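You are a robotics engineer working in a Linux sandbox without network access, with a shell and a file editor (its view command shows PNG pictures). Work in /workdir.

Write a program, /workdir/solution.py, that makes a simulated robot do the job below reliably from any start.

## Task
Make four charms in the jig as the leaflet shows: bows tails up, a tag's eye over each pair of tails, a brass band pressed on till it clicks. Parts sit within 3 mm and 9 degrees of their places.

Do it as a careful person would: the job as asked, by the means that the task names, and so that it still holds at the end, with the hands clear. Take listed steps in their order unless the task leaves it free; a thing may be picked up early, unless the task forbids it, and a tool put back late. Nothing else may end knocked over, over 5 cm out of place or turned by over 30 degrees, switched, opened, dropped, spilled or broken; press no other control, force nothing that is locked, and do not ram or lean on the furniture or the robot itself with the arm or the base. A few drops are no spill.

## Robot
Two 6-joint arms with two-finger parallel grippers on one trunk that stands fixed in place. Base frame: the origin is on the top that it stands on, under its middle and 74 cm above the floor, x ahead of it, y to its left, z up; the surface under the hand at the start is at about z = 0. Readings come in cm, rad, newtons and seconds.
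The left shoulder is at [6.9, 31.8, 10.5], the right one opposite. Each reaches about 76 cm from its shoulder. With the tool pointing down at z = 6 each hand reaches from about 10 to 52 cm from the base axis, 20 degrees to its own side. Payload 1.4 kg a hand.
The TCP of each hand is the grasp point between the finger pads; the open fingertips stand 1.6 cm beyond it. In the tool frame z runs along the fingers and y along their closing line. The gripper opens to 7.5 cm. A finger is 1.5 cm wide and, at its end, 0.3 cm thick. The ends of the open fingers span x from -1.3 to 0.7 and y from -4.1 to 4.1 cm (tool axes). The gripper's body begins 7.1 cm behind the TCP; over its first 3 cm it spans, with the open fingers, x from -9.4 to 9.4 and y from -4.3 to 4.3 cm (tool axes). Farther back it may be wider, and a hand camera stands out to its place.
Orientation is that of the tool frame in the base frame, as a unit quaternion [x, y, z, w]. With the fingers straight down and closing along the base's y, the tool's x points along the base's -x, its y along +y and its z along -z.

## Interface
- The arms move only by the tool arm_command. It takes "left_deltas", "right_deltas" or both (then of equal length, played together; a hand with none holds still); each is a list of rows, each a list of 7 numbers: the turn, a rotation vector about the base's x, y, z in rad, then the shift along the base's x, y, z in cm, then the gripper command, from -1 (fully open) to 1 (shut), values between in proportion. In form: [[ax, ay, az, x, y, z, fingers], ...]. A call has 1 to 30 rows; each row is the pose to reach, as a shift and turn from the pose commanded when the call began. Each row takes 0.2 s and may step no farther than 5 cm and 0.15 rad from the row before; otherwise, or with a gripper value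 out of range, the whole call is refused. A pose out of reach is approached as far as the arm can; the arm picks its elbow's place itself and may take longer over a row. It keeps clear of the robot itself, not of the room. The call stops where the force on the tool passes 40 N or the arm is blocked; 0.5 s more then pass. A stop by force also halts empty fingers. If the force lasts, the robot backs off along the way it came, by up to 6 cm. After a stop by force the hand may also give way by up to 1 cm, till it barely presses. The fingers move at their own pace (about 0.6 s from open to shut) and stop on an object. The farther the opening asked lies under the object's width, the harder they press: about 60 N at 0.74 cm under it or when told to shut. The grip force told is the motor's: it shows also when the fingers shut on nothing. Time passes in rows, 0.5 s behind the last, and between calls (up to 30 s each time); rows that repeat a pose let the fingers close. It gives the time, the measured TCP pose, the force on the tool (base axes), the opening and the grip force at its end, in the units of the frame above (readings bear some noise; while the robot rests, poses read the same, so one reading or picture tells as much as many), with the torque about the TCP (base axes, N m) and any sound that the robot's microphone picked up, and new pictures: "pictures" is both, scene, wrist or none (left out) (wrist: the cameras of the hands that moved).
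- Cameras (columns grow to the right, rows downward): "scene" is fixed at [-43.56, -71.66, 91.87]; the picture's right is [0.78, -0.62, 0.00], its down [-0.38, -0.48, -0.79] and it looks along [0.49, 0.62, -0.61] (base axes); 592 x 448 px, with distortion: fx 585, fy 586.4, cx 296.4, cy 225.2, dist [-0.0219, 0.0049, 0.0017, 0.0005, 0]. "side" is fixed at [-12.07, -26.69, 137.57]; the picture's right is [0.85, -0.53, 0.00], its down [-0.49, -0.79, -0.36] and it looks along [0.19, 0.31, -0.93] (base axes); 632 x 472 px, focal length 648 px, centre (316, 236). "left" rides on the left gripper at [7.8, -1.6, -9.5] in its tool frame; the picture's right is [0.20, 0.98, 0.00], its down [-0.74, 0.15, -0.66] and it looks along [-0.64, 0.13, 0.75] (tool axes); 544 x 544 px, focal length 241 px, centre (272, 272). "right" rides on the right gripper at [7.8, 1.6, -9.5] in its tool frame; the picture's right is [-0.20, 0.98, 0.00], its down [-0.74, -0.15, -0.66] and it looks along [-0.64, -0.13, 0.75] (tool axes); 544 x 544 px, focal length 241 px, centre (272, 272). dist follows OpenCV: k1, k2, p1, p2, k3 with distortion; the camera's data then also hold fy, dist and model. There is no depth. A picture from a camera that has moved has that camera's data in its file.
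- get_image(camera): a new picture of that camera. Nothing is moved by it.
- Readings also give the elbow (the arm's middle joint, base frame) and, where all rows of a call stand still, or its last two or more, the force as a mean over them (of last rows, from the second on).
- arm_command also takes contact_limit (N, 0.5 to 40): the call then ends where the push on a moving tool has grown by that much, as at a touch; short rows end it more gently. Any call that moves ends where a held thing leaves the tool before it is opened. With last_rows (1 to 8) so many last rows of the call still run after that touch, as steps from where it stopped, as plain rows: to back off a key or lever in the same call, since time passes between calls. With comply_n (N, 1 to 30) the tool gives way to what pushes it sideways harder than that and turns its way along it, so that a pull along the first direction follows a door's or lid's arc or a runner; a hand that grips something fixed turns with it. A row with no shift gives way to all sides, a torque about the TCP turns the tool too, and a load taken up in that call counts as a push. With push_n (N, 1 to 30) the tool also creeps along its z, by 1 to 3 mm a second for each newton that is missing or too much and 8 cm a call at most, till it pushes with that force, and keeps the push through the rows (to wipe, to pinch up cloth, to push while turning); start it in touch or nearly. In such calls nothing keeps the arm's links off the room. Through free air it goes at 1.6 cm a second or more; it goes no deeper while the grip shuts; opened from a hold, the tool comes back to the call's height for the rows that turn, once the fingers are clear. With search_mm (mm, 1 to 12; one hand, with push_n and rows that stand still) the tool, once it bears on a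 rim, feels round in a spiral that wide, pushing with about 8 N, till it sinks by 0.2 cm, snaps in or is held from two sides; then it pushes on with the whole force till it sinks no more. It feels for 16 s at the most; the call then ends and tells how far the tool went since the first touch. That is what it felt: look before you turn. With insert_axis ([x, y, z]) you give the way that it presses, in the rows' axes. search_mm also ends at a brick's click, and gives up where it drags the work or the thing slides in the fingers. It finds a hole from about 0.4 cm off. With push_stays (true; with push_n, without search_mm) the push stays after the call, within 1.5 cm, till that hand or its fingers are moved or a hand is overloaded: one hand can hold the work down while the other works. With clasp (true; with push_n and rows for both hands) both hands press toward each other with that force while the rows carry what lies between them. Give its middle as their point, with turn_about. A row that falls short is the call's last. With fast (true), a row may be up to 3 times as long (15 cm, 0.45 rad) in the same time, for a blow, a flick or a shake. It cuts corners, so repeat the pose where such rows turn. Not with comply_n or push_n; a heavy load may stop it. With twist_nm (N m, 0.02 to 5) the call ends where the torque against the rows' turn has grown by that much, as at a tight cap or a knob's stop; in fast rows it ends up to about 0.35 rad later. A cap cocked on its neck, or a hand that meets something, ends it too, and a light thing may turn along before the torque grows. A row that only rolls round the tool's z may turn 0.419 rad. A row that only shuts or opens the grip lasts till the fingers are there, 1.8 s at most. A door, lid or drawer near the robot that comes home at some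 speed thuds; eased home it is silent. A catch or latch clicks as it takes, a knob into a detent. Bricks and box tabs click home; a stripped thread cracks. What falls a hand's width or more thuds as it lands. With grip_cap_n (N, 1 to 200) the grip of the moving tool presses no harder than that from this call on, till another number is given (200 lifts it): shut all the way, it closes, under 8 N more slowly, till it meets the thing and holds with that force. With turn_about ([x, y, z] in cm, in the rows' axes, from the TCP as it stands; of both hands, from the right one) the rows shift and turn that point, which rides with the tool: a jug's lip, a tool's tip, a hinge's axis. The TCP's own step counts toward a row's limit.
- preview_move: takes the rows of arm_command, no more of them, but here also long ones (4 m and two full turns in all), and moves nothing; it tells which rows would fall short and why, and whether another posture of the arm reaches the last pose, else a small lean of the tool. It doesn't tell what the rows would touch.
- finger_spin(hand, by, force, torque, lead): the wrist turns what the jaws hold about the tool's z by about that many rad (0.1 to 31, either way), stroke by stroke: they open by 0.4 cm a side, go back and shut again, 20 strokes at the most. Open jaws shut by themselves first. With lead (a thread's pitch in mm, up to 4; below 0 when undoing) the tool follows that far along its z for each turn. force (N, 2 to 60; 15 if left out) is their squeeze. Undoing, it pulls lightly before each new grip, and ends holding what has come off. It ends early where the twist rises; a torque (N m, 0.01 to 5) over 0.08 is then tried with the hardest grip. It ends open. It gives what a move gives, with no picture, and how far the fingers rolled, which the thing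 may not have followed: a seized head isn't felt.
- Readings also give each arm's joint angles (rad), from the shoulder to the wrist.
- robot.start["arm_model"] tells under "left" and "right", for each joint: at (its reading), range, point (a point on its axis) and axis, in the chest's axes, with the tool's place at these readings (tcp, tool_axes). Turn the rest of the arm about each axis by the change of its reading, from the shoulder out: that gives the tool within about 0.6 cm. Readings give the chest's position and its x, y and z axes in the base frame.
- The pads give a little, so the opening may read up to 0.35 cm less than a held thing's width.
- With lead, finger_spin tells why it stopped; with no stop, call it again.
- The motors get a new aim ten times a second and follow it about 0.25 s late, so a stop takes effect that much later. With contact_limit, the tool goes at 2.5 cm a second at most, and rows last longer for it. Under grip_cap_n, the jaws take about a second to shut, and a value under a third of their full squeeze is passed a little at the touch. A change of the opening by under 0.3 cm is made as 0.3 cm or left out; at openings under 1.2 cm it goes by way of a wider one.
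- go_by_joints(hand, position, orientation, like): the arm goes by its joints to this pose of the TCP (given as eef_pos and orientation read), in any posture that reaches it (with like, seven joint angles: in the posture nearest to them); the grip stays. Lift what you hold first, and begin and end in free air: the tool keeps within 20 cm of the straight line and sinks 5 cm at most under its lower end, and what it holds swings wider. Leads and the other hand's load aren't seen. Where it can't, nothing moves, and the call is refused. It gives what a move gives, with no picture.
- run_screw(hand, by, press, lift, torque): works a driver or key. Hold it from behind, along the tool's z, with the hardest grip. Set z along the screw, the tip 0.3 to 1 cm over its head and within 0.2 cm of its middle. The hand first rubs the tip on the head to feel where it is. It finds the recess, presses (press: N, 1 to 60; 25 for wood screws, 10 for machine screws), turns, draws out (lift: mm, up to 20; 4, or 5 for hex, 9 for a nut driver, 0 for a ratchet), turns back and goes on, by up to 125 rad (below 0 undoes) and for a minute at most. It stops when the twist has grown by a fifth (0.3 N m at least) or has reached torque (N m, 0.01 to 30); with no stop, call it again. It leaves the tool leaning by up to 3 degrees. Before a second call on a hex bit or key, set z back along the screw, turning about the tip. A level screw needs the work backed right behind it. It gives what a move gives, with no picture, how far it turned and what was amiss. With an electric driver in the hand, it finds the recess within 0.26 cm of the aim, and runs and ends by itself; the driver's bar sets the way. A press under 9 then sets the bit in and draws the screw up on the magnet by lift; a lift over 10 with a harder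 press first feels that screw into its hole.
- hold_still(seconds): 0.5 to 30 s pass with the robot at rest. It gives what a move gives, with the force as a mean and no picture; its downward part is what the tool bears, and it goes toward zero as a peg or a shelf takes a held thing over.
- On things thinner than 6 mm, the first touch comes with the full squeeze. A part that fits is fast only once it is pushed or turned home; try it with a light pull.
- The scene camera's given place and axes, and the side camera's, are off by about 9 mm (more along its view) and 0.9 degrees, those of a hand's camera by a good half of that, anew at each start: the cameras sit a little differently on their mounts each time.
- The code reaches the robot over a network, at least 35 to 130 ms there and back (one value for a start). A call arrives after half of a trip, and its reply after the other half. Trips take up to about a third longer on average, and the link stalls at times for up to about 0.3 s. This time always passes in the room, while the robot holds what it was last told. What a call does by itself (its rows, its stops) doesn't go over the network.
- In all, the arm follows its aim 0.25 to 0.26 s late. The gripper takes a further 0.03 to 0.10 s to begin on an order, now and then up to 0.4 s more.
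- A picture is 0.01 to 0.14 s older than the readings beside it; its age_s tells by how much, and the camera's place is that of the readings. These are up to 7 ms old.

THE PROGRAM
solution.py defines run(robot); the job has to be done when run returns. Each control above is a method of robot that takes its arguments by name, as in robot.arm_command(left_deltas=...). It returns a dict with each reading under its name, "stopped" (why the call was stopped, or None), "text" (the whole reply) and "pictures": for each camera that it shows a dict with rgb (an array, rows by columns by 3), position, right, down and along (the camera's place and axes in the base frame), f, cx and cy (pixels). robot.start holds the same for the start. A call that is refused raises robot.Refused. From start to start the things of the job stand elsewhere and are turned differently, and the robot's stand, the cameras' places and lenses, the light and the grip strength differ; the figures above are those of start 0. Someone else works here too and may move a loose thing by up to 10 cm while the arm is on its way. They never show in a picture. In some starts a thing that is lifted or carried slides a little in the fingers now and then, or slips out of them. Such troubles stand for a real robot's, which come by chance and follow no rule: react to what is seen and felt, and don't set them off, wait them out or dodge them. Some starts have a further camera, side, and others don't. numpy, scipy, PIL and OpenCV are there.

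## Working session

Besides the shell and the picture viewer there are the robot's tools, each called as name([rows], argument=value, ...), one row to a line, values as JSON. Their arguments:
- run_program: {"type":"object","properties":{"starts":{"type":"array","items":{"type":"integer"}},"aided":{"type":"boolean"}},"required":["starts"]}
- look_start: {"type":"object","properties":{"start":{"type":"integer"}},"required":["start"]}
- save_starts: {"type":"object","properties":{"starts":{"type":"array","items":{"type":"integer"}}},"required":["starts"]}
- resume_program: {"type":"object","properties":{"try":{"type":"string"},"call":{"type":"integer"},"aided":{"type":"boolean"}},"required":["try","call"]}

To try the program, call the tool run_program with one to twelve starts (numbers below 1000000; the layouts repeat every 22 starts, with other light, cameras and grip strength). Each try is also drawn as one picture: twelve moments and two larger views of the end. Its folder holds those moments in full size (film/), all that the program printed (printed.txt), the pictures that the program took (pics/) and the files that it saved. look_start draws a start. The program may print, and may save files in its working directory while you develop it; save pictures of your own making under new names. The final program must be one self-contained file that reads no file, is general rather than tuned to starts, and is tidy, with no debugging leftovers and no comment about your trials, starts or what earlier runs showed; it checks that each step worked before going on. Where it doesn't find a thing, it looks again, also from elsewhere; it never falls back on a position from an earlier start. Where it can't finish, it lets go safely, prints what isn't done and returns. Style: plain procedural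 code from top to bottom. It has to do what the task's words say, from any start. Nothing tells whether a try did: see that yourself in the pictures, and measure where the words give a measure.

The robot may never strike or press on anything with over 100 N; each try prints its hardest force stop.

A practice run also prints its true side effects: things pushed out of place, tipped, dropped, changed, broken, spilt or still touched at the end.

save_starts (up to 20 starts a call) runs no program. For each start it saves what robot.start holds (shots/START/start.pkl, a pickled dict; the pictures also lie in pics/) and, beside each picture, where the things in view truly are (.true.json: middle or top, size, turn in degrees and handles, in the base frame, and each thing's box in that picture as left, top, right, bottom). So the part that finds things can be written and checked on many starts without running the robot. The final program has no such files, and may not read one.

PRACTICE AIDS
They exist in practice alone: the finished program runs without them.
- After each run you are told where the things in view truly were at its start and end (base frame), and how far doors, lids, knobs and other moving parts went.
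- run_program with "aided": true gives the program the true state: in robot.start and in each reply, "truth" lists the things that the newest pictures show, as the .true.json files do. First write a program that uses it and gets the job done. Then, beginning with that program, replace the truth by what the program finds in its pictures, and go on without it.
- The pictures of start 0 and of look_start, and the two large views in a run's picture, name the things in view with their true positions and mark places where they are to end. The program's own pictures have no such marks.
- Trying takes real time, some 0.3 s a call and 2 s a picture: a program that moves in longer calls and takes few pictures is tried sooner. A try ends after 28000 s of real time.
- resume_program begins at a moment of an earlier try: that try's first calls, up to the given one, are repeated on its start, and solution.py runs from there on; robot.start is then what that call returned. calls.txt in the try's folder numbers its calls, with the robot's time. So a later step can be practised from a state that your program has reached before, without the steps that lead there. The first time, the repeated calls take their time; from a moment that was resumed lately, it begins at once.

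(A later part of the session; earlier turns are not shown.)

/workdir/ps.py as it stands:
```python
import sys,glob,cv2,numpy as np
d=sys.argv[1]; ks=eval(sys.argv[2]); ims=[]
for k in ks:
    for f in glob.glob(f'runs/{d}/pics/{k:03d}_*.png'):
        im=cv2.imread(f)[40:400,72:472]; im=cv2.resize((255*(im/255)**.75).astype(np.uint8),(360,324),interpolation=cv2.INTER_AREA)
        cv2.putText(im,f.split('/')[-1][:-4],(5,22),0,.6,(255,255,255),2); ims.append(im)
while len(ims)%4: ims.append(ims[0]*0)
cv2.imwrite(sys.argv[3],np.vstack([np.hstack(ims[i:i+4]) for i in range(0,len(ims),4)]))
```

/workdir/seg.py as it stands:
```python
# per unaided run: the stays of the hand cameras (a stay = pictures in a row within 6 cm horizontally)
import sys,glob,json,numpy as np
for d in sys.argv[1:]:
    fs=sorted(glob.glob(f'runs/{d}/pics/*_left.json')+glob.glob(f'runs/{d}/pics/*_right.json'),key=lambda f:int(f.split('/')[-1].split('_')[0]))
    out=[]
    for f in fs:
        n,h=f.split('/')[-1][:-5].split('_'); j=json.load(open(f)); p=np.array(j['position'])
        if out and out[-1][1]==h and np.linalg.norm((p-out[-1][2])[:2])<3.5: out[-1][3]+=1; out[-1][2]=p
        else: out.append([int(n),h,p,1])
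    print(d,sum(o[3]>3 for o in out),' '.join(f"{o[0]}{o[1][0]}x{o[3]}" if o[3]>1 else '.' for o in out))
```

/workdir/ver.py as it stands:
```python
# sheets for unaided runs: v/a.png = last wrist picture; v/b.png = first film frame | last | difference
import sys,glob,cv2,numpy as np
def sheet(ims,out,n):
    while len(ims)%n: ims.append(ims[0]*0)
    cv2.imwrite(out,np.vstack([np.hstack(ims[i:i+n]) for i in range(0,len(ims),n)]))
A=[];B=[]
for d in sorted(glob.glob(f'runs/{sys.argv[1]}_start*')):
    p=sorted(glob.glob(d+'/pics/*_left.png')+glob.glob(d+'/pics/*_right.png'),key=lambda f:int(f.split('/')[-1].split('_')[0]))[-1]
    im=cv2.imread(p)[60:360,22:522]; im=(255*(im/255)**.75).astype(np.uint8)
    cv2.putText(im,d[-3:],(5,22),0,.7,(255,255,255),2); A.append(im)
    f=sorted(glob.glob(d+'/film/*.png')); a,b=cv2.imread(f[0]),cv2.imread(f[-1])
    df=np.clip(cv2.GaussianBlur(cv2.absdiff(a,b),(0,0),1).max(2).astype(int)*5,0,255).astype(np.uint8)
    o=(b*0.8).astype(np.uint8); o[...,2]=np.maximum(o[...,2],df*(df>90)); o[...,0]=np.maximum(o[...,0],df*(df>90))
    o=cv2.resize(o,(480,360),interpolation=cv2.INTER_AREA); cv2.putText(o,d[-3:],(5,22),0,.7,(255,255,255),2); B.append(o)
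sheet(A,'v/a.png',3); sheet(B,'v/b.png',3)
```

```bash
cd /workdir; python3 ver.py 042 | cut -c1-200 | head -30; python3 seg.py $(cd runs; ls -d 042_*) | cut -c1-260 | head -40; wc -c runs/042_*/printed.txt; grep -c go_by_joints runs/042_*/calls.txt
```

```text
042_start194 26 . . . . . . . . . . 10rx2 14lx2 16lx13 34lx7 43lx9 56rx7 64rx11 80lx8 90lx11 109lx7 117lx9 128lx8 137lx11 149lx7 157lx13 173rx7 180rx11 192rx7 200rx11 212rx7 220rx14 235rx8 244rx9 263lx7 271lx11 291rx10 303rx2 305rx2 307rx2 309rx2 314lx2 316lx2
042_start195 28 . . . . . . . . . . 10rx2 13lx2 16lx7 25lx6 32lx7 41lx6 48lx7 57lx12 71lx7 80lx13 96lx8 106lx10 123lx8 132lx11 145lx8 154lx9 164lx7 172lx12 185lx7 193lx15 210rx9 220rx11 232rx8 241rx11 254lx7 262lx9 278lx8 287lx9 304lx7 311lx10
042_start196 24 . . . . . . . . . . 10rx2 13lx10 26lx10 38lx8 48lx11 61lx8 71lx10 90lx8 100lx11 113lx7 121lx10 132lx8 141lx9 151lx7 159lx15 176lx9 186lx15 204rx7 211rx13 227lx7 234lx10 251rx8 259rx13 290lx7 298lx9
042_start197 27 . . . . . . . . . . 10rx2 13lx2 16lx3 20lx8 30lx7 39lx7 48lx11 61lx9 72lx15 90lx9 101lx10 119lx7 127lx10 139lx7 147lx9 157lx7 165lx10 176lx7 184lx11 197rx2 200rx2 202rx2 204rx2 207lx2 210lx2 212lx2 214lx2 . . . . 221lx20 243rx7 251rx17 269rx7 2
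042_start198 24 . . . . . . . . . . 11rx2 14lx9 26lx11 39lx7 48lx11 61lx7 70lx9 89lx7 98lx11 110lx7 119lx12 132lx7 140lx9 151lx7 158lx11 171lx7 178lx14 195rx7 203rx11 216lx11 228lx9 242lx8 251lx11 272rx7 279rx14
042_start199 24 . . . . . . . . . . 10rx2 13lx2 16lx7 25lx9 35lx9 46lx15 64lx7 73lx9 92lx7 101lx9 111lx8 121lx10 132lx7 140lx10 152lx8 161lx11 174rx7 182rx14 197rx9 207rx11 221lx7 228lx10 248rx7 256rx14 290lx7 297lx10
042_start200 26 . . . . . . . . . . 10rx2 13lx2 16lx7 25lx6 32lx8 42lx11 55lx8 65lx13 80lx8 90lx10 108lx7 116lx12 130lx7 138lx13 153lx7 161lx10 172lx7 180lx13 194lx8 203lx13 217lx7 225lx13 239lx8 247lx10 266lx9 275lx13 294lx8 303lx12
042_start201 23 . . . . . . . . . . 11rx2 14rx7 23rx10 35rx9 46rx15 64rx7 73rx16 98rx10 110rx8 119rx10 131rx7 139rx10 150rx9 160rx11 172rx8 181rx11 193rx10 204rx13 218rx8 227rx12 249rx10 260rx12 281rx8 290rx10
042_start202 24 . . . . . . . . . . 10rx2 13lx7 22lx11 37rx7 45rx14 62rx7 71rx11 91rx7 100rx12 114rx7 122rx9 132rx8 141rx11 154rx8 163rx11 175rx7 183rx14 198rx7 206rx13 220rx7 228rx9 247rx7 255rx9 272rx8 281rx9
042_start203 24 . . . . . . . . . . 10rx2 14lx2 16lx7 25lx9 36lx7 45lx12 59lx7 68lx11 91lx8 100lx13 115lx7 124lx9 134lx7 142lx9 154rx7 161rx13 176rx7 184rx11 196rx7 204rx13 219lx8 228lx11 247rx7 254rx9 277rx10 287rx9
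042_start204 24 . . . . . . . . . . 10rx2 13rx7 22rx9 33rx8 43rx12 57rx9 68rx10 91rx8 101rx11 113rx8 123rx10 134rx8 143rx11 156rx7 164rx12 177rx8 186rx11 198rx7 206rx12 219rx7 227rx10 245rx8 254rx10 271rx8 280rx9
042_start205 24 . . . . . . . . . . 10rx2 13lx8 23lx11 38rx7 46rx11 59rx9 70rx12 103lx9 113lx13 128lx8 137lx18 157lx7 165lx9 177rx7 184rx12 197rx7 205rx14 220rx8 229rx13 243rx7 251rx11 273rx8 282rx9 . 299rx2 302rx2 304rx2 306rx2 309lx2 311lx2 314lx2 317rx7 324
0 runs/042_start194/printed.txt
0 runs/042_start195/printed.txt
0 runs/042_start196/printed.txt
0 runs/042_start197/printed.txt
0 runs/042_start198/printed.txt
0 runs/042_start199/printed.txt
0 runs/042_start200/printed.txt
0 runs/042_start201/printed.txt
0 runs/042_start202/printed.txt
0 runs/042_start203/printed.txt
0 runs/042_start204/printed.txt
0 runs/042_start205/printed.txt
0 total
runs/042_start194/calls.txt:2
runs/042_start195/calls.txt:0
runs/042_start196/calls.txt:0
runs/042_start197/calls.txt:0
runs/042_start198/calls.txt:0
runs/042_start199/calls.txt:0
runs/042_start200/calls.txt:0
runs/042_start201/calls.txt:0
runs/042_start202/calls.txt:0
runs/042_start203/calls.txt:0
runs/042_start204/calls.txt:0
runs/042_start205/calls.txt:0
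```

View /workdir/v/a.png

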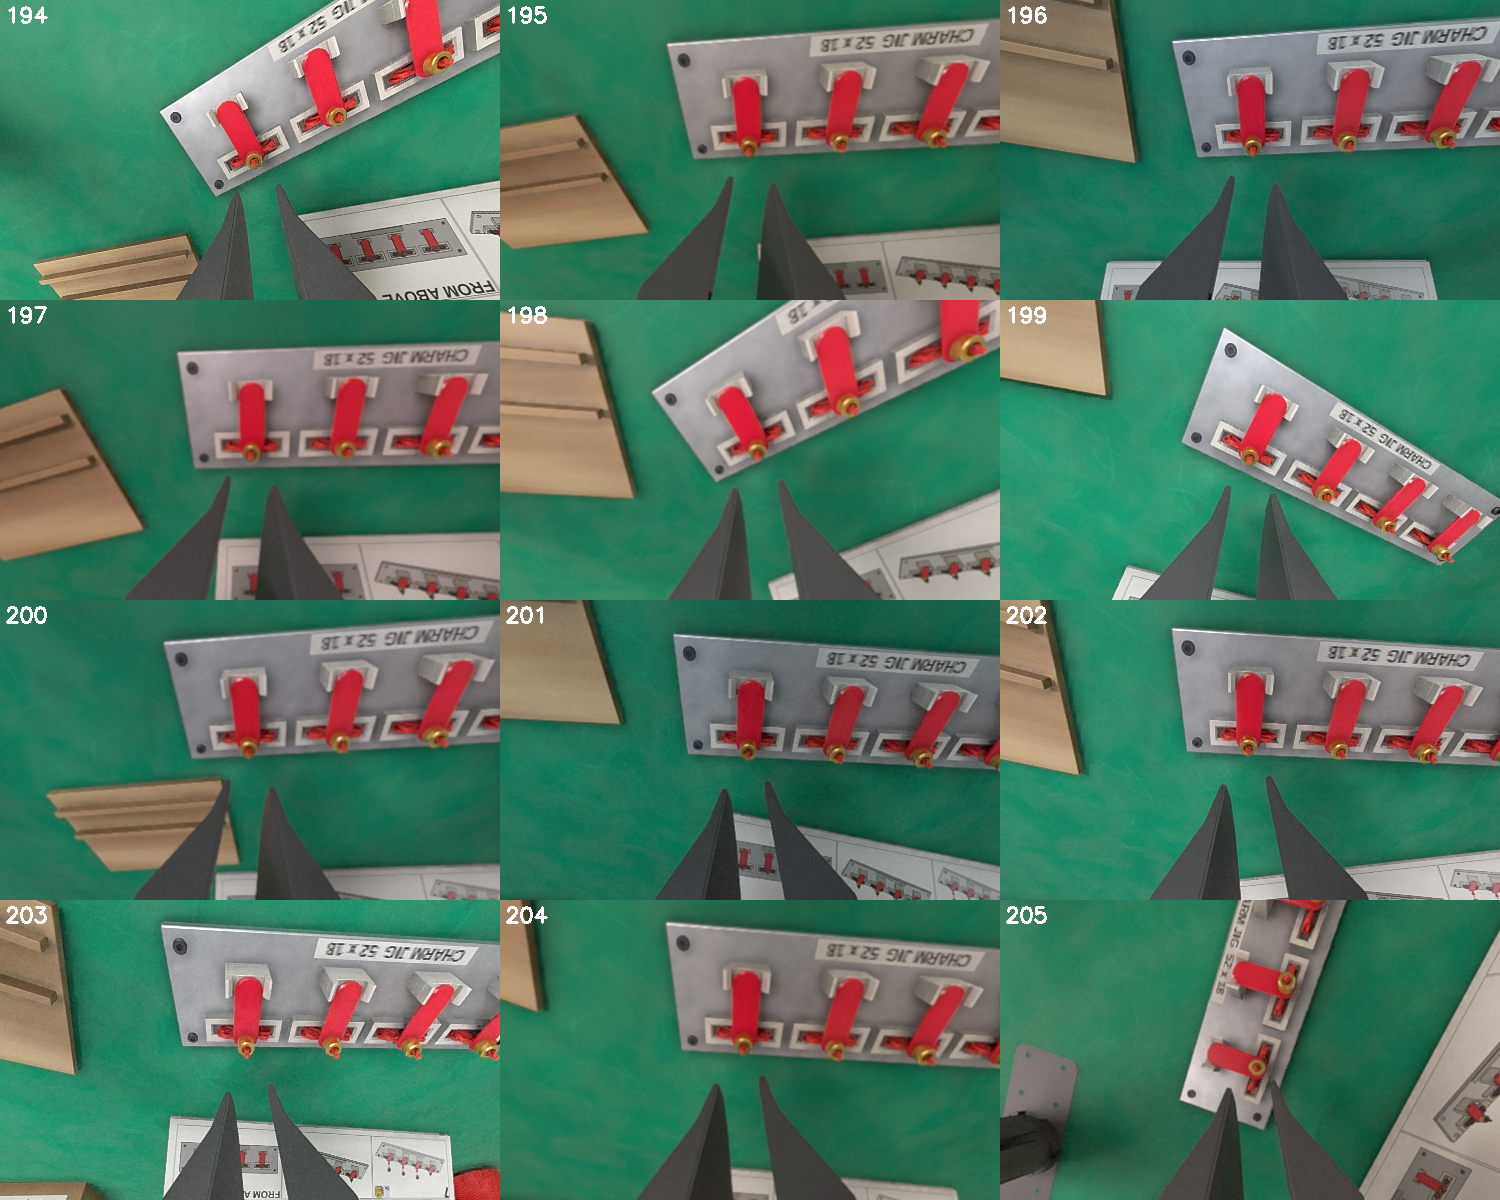

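View /workdir/v/b.png

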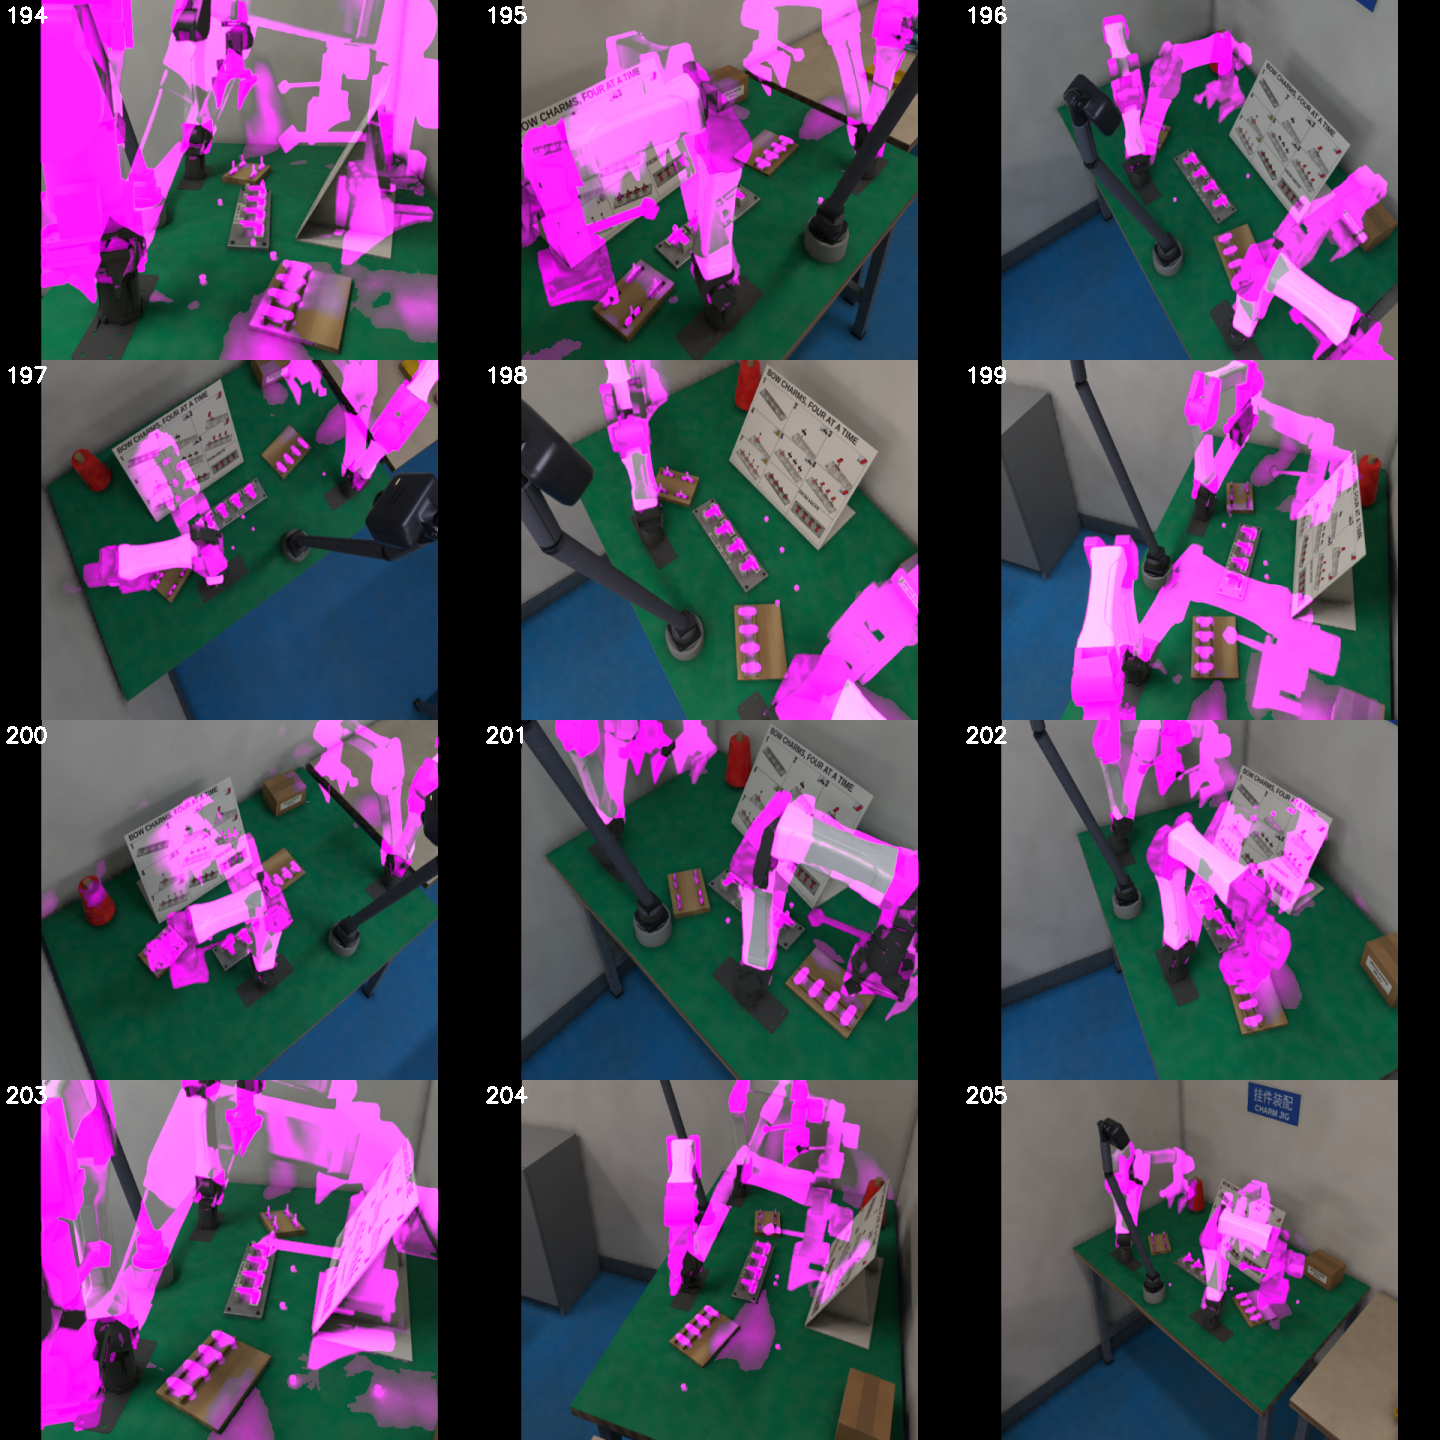

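```bash
cd /workdir && python3 seg.py 042_start194 042_start197 042_start205 | cut -c1-600; grep -n go_by runs/042_start194/calls.txt; python3 - <<'E'
import glob,cv2,numpy as np
ims=[]
for s in (197,200,201,202):
    fs=sorted(f for f in glob.glob(f'runs/042_start{s}/pics/*.png') if 'left' in f or 'right' in f)
    im=cv2.imread(fs[-1])[40:330]; im=cv2.resize((255*(im/255)**.75).astype(np.uint8),None,fx=1.35,fy=1.35,interpolation=cv2.INTER_CUBIC)
    cv2.putText(im,f'{s} '+fs[-1].split('/')[-1][:-4],(5,22),0,.6,(255,255,255),2); ims.append(im)
cv2.imwrite('v/a.png',np.vstack([np.hstack(ims[:2]),np.hstack(ims[2:])]))
E
python3 ps.py 042_start194 "[16,20,24,28,263,269,271,275,279,281,291,293,295,297,299,300]" v/b.png
```

```text
042_start194 26 . . . . . . . . . . 10rx2 14lx2 16lx13 34lx7 43lx9 56rx7 64rx11 80lx8 90lx11 109lx7 117lx9 128lx8 137lx11 149lx7 157lx13 173rx7 180rx11 192rx7 200rx11 212rx7 220rx14 235rx8 244rx9 263lx7 271lx11 291rx10 303rx2 305rx2 307rx2 309rx2 314lx2 316lx2 318lx2 320lx2 323rx7 331rx10
042_start197 27 . . . . . . . . . . 10rx2 13lx2 16lx3 20lx8 30lx7 39lx7 48lx11 61lx9 72lx15 90lx9 101lx10 119lx7 127lx10 139lx7 147lx9 157lx7 165lx10 176lx7 184lx11 197rx2 200rx2 202rx2 204rx2 207lx2 210lx2 212lx2 214lx2 . . . . 221lx20 243rx7 251rx17 269rx7 276rx11 289lx7 297lx9 313rx7 320rx11 345lx7 352lx13
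042_start205 24 . . . . . . . . . . 10rx2 13lx8 23lx11 38rx7 46rx11 59rx9 70rx12 103lx9 113lx13 128lx8 137lx18 157lx7 165lx9 177rx7 184rx12 197rx7 205rx14 220rx8 229rx13 243rx7 251rx11 273rx8 282rx9 . 299rx2 302rx2 304rx2 306rx2 309lx2 311lx2 314lx2 317rx7 324rx9
263:263 416.2 s go_by_joints
273:273 432.3 s go_by_joints
```

View /workdir/v/a.png

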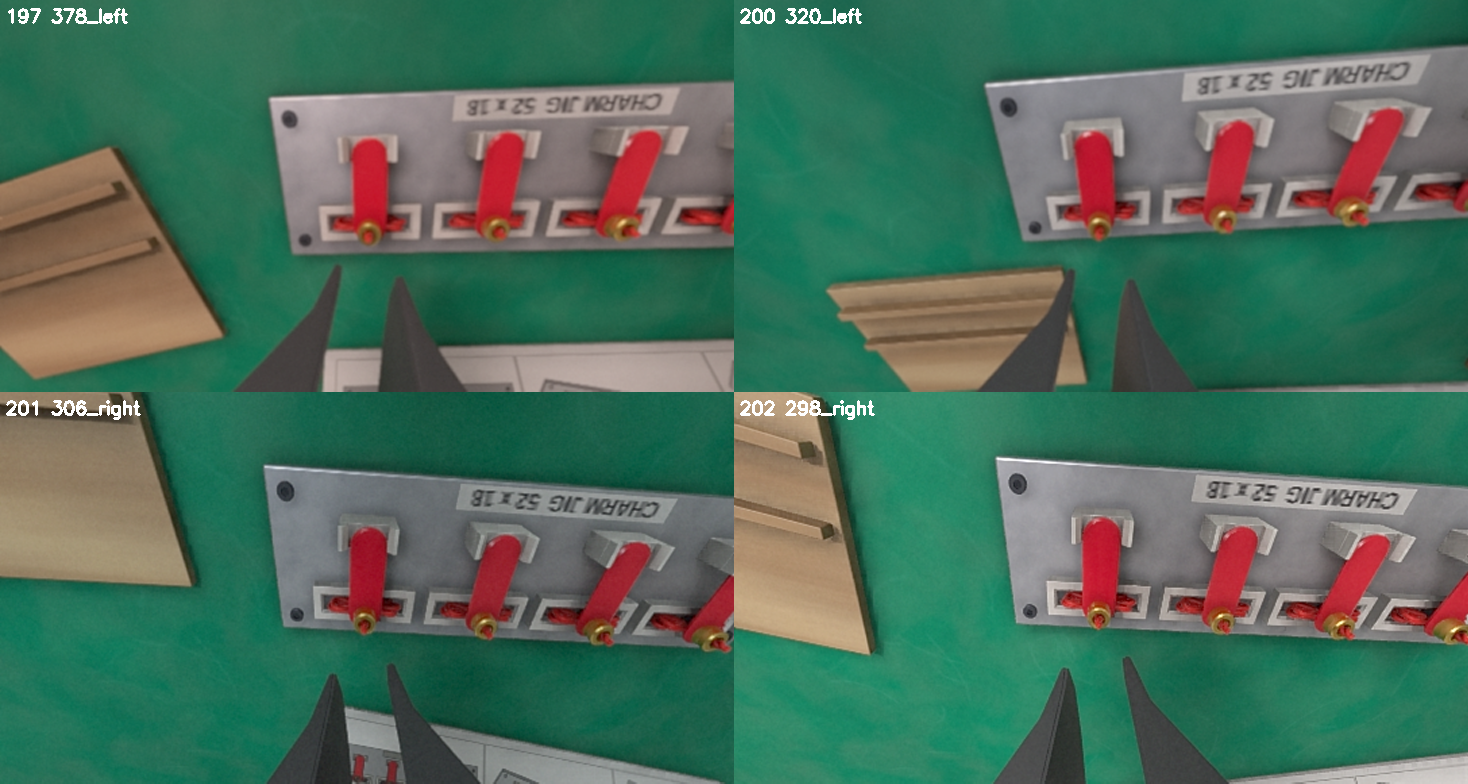

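View /workdir/v/b.png

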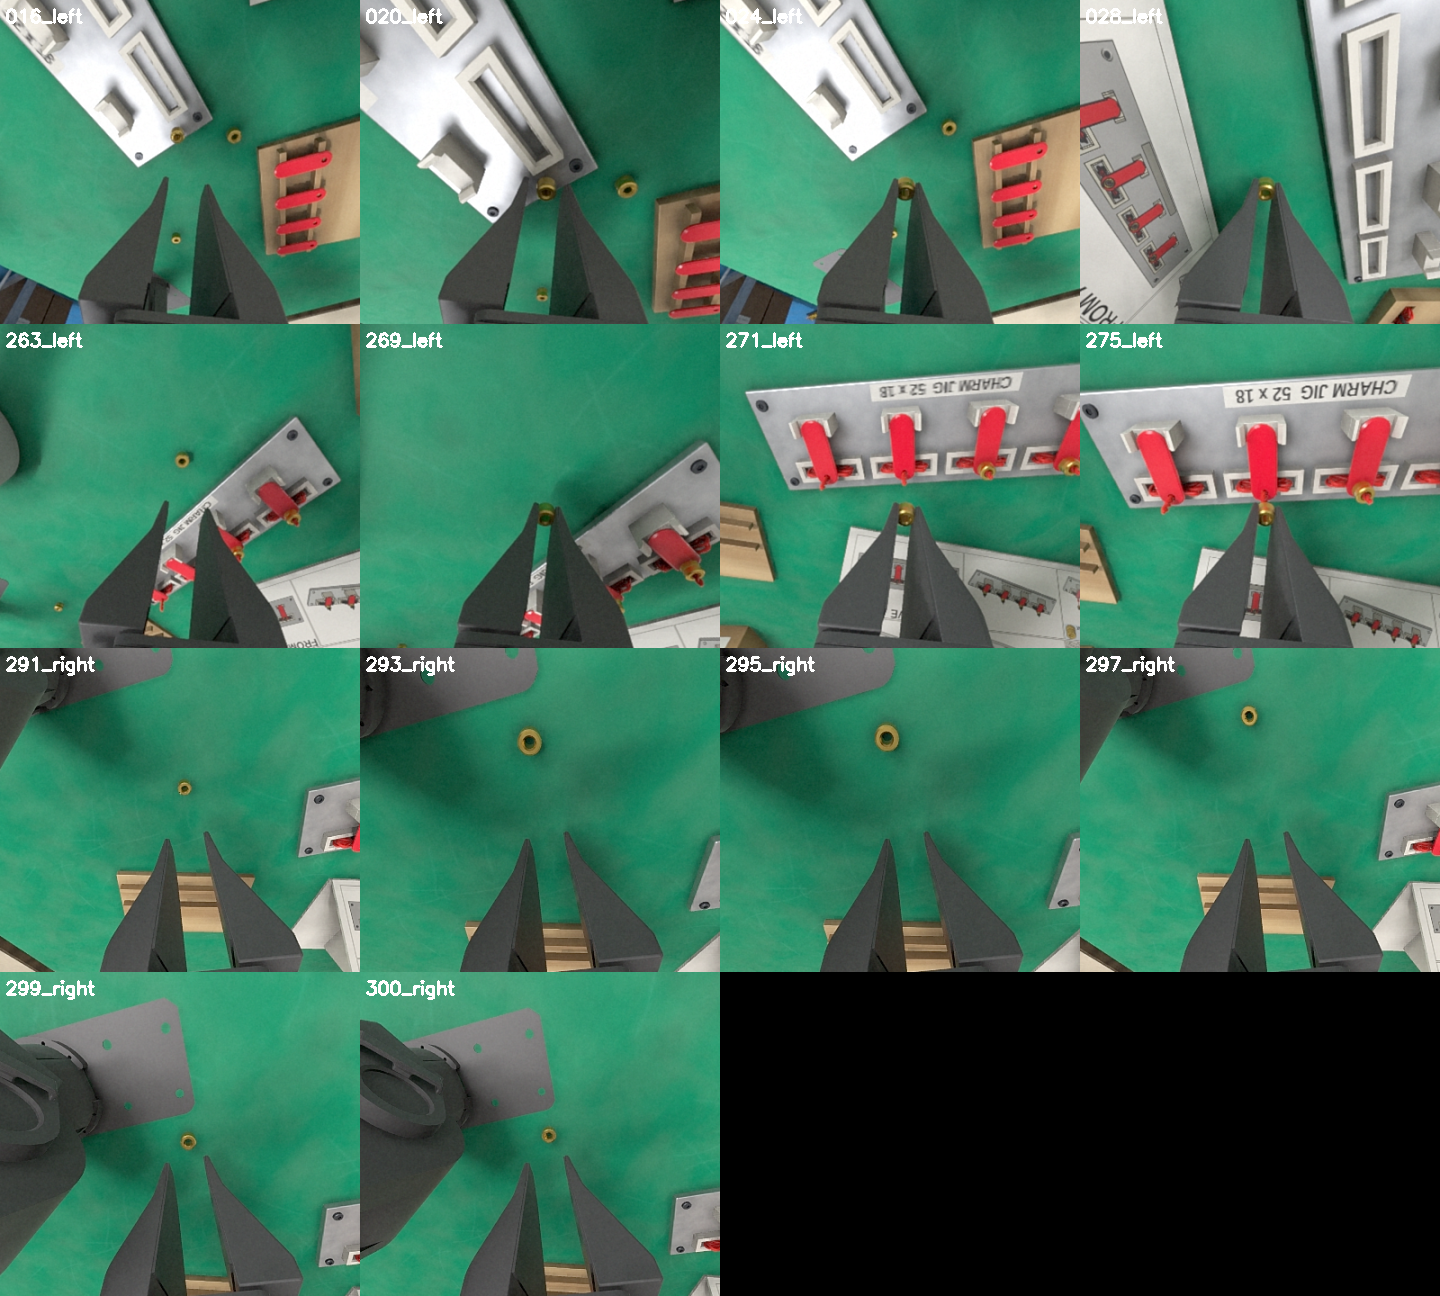

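```bash
cd /workdir && python3 ps.py 042_start197 "[86,87,101,184,189,191,193,194,195,216,221,226,232,238,240,243]" v/a.png; python3 ps.py 042_start200 "[102,104,116,138]" v/c.png; python3 ps.py 042_start205 "[282,290,291,292,293,294,295,296,297,298,317,322]" v/d.png; python3 -c "
import cv2,numpy as np
cv2.imwrite('v/b.png',np.vstack([cv2.imread('v/c.png'),cv2.imread('v/d.png')]))"
```

```text
(no output)
```

View /workdir/v/a.png

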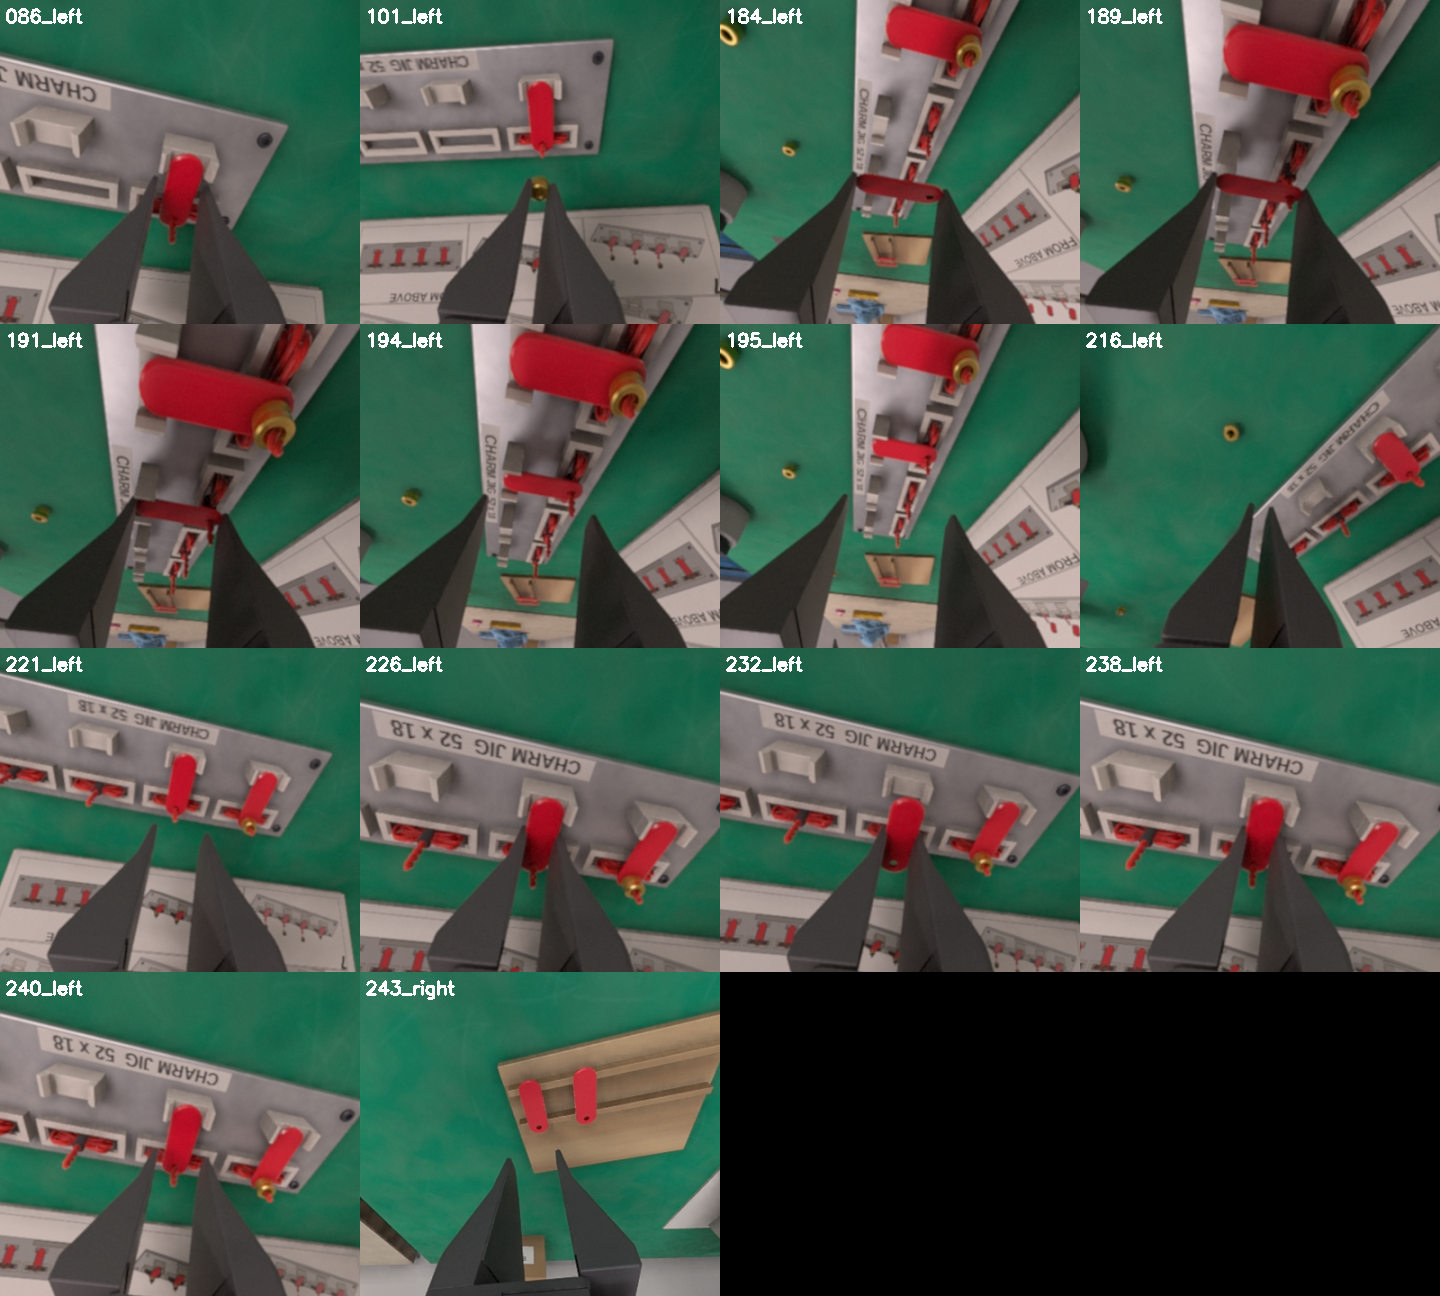

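View /workdir/v/b.png

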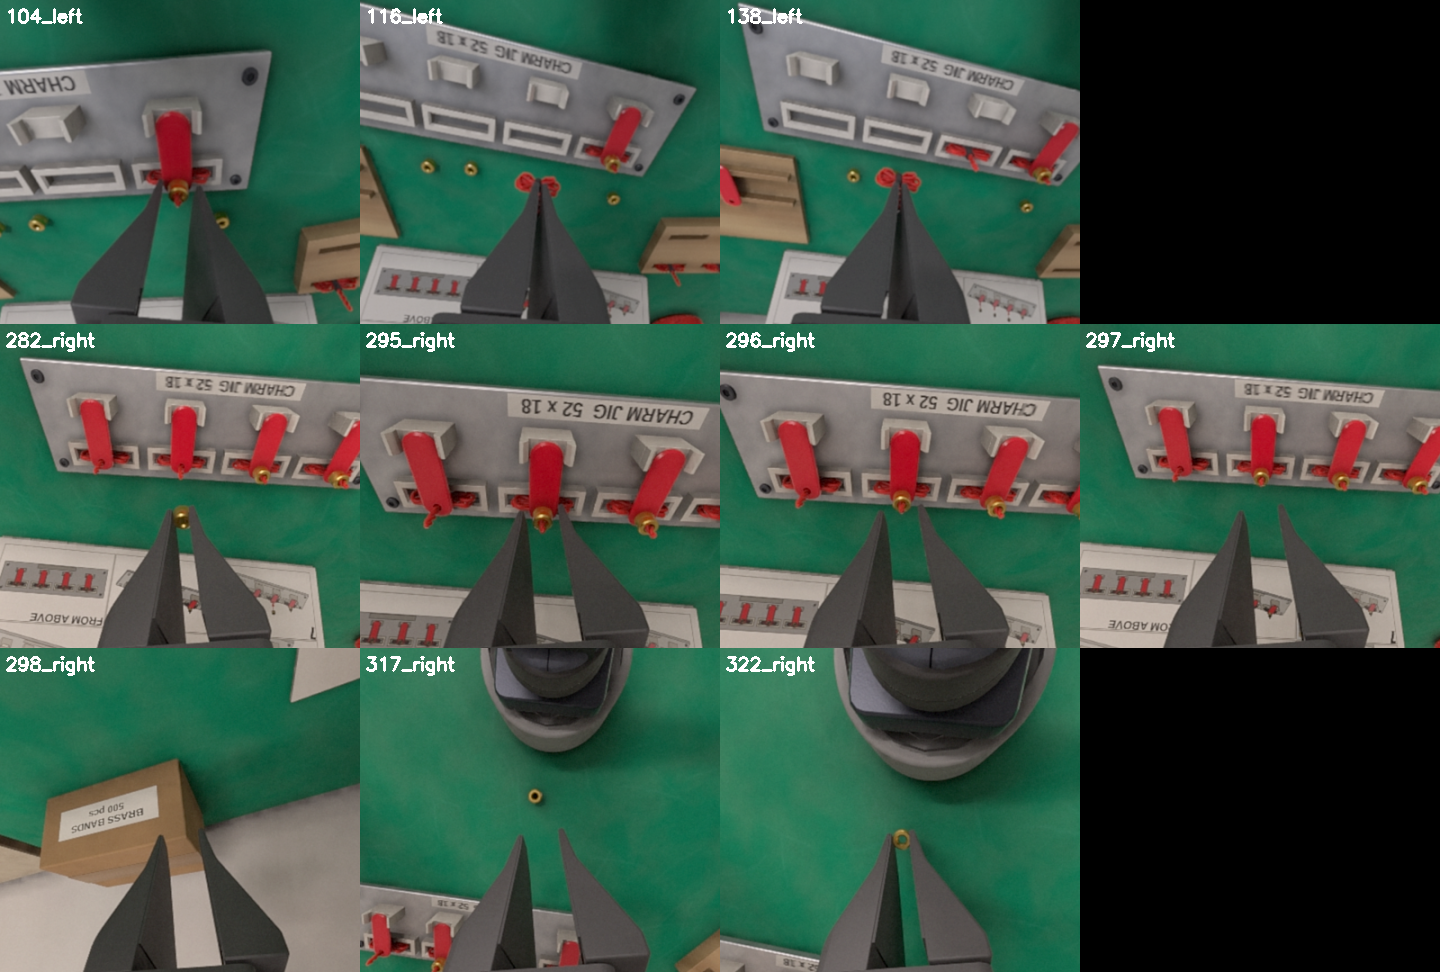

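```bash
cd /workdir && cmp solution.py runs/042_start205/solution.py && cmp solution.py old/solution_037_final.py && echo "final file = file that was run"; grep -n "trace\|open(\|truth\|pickle\|^import\|^from" solution.py
```

```text
final file = file that was run
7:import cv2
8:import numpy as np
9:from scipy.spatial.transform import Rotation
```

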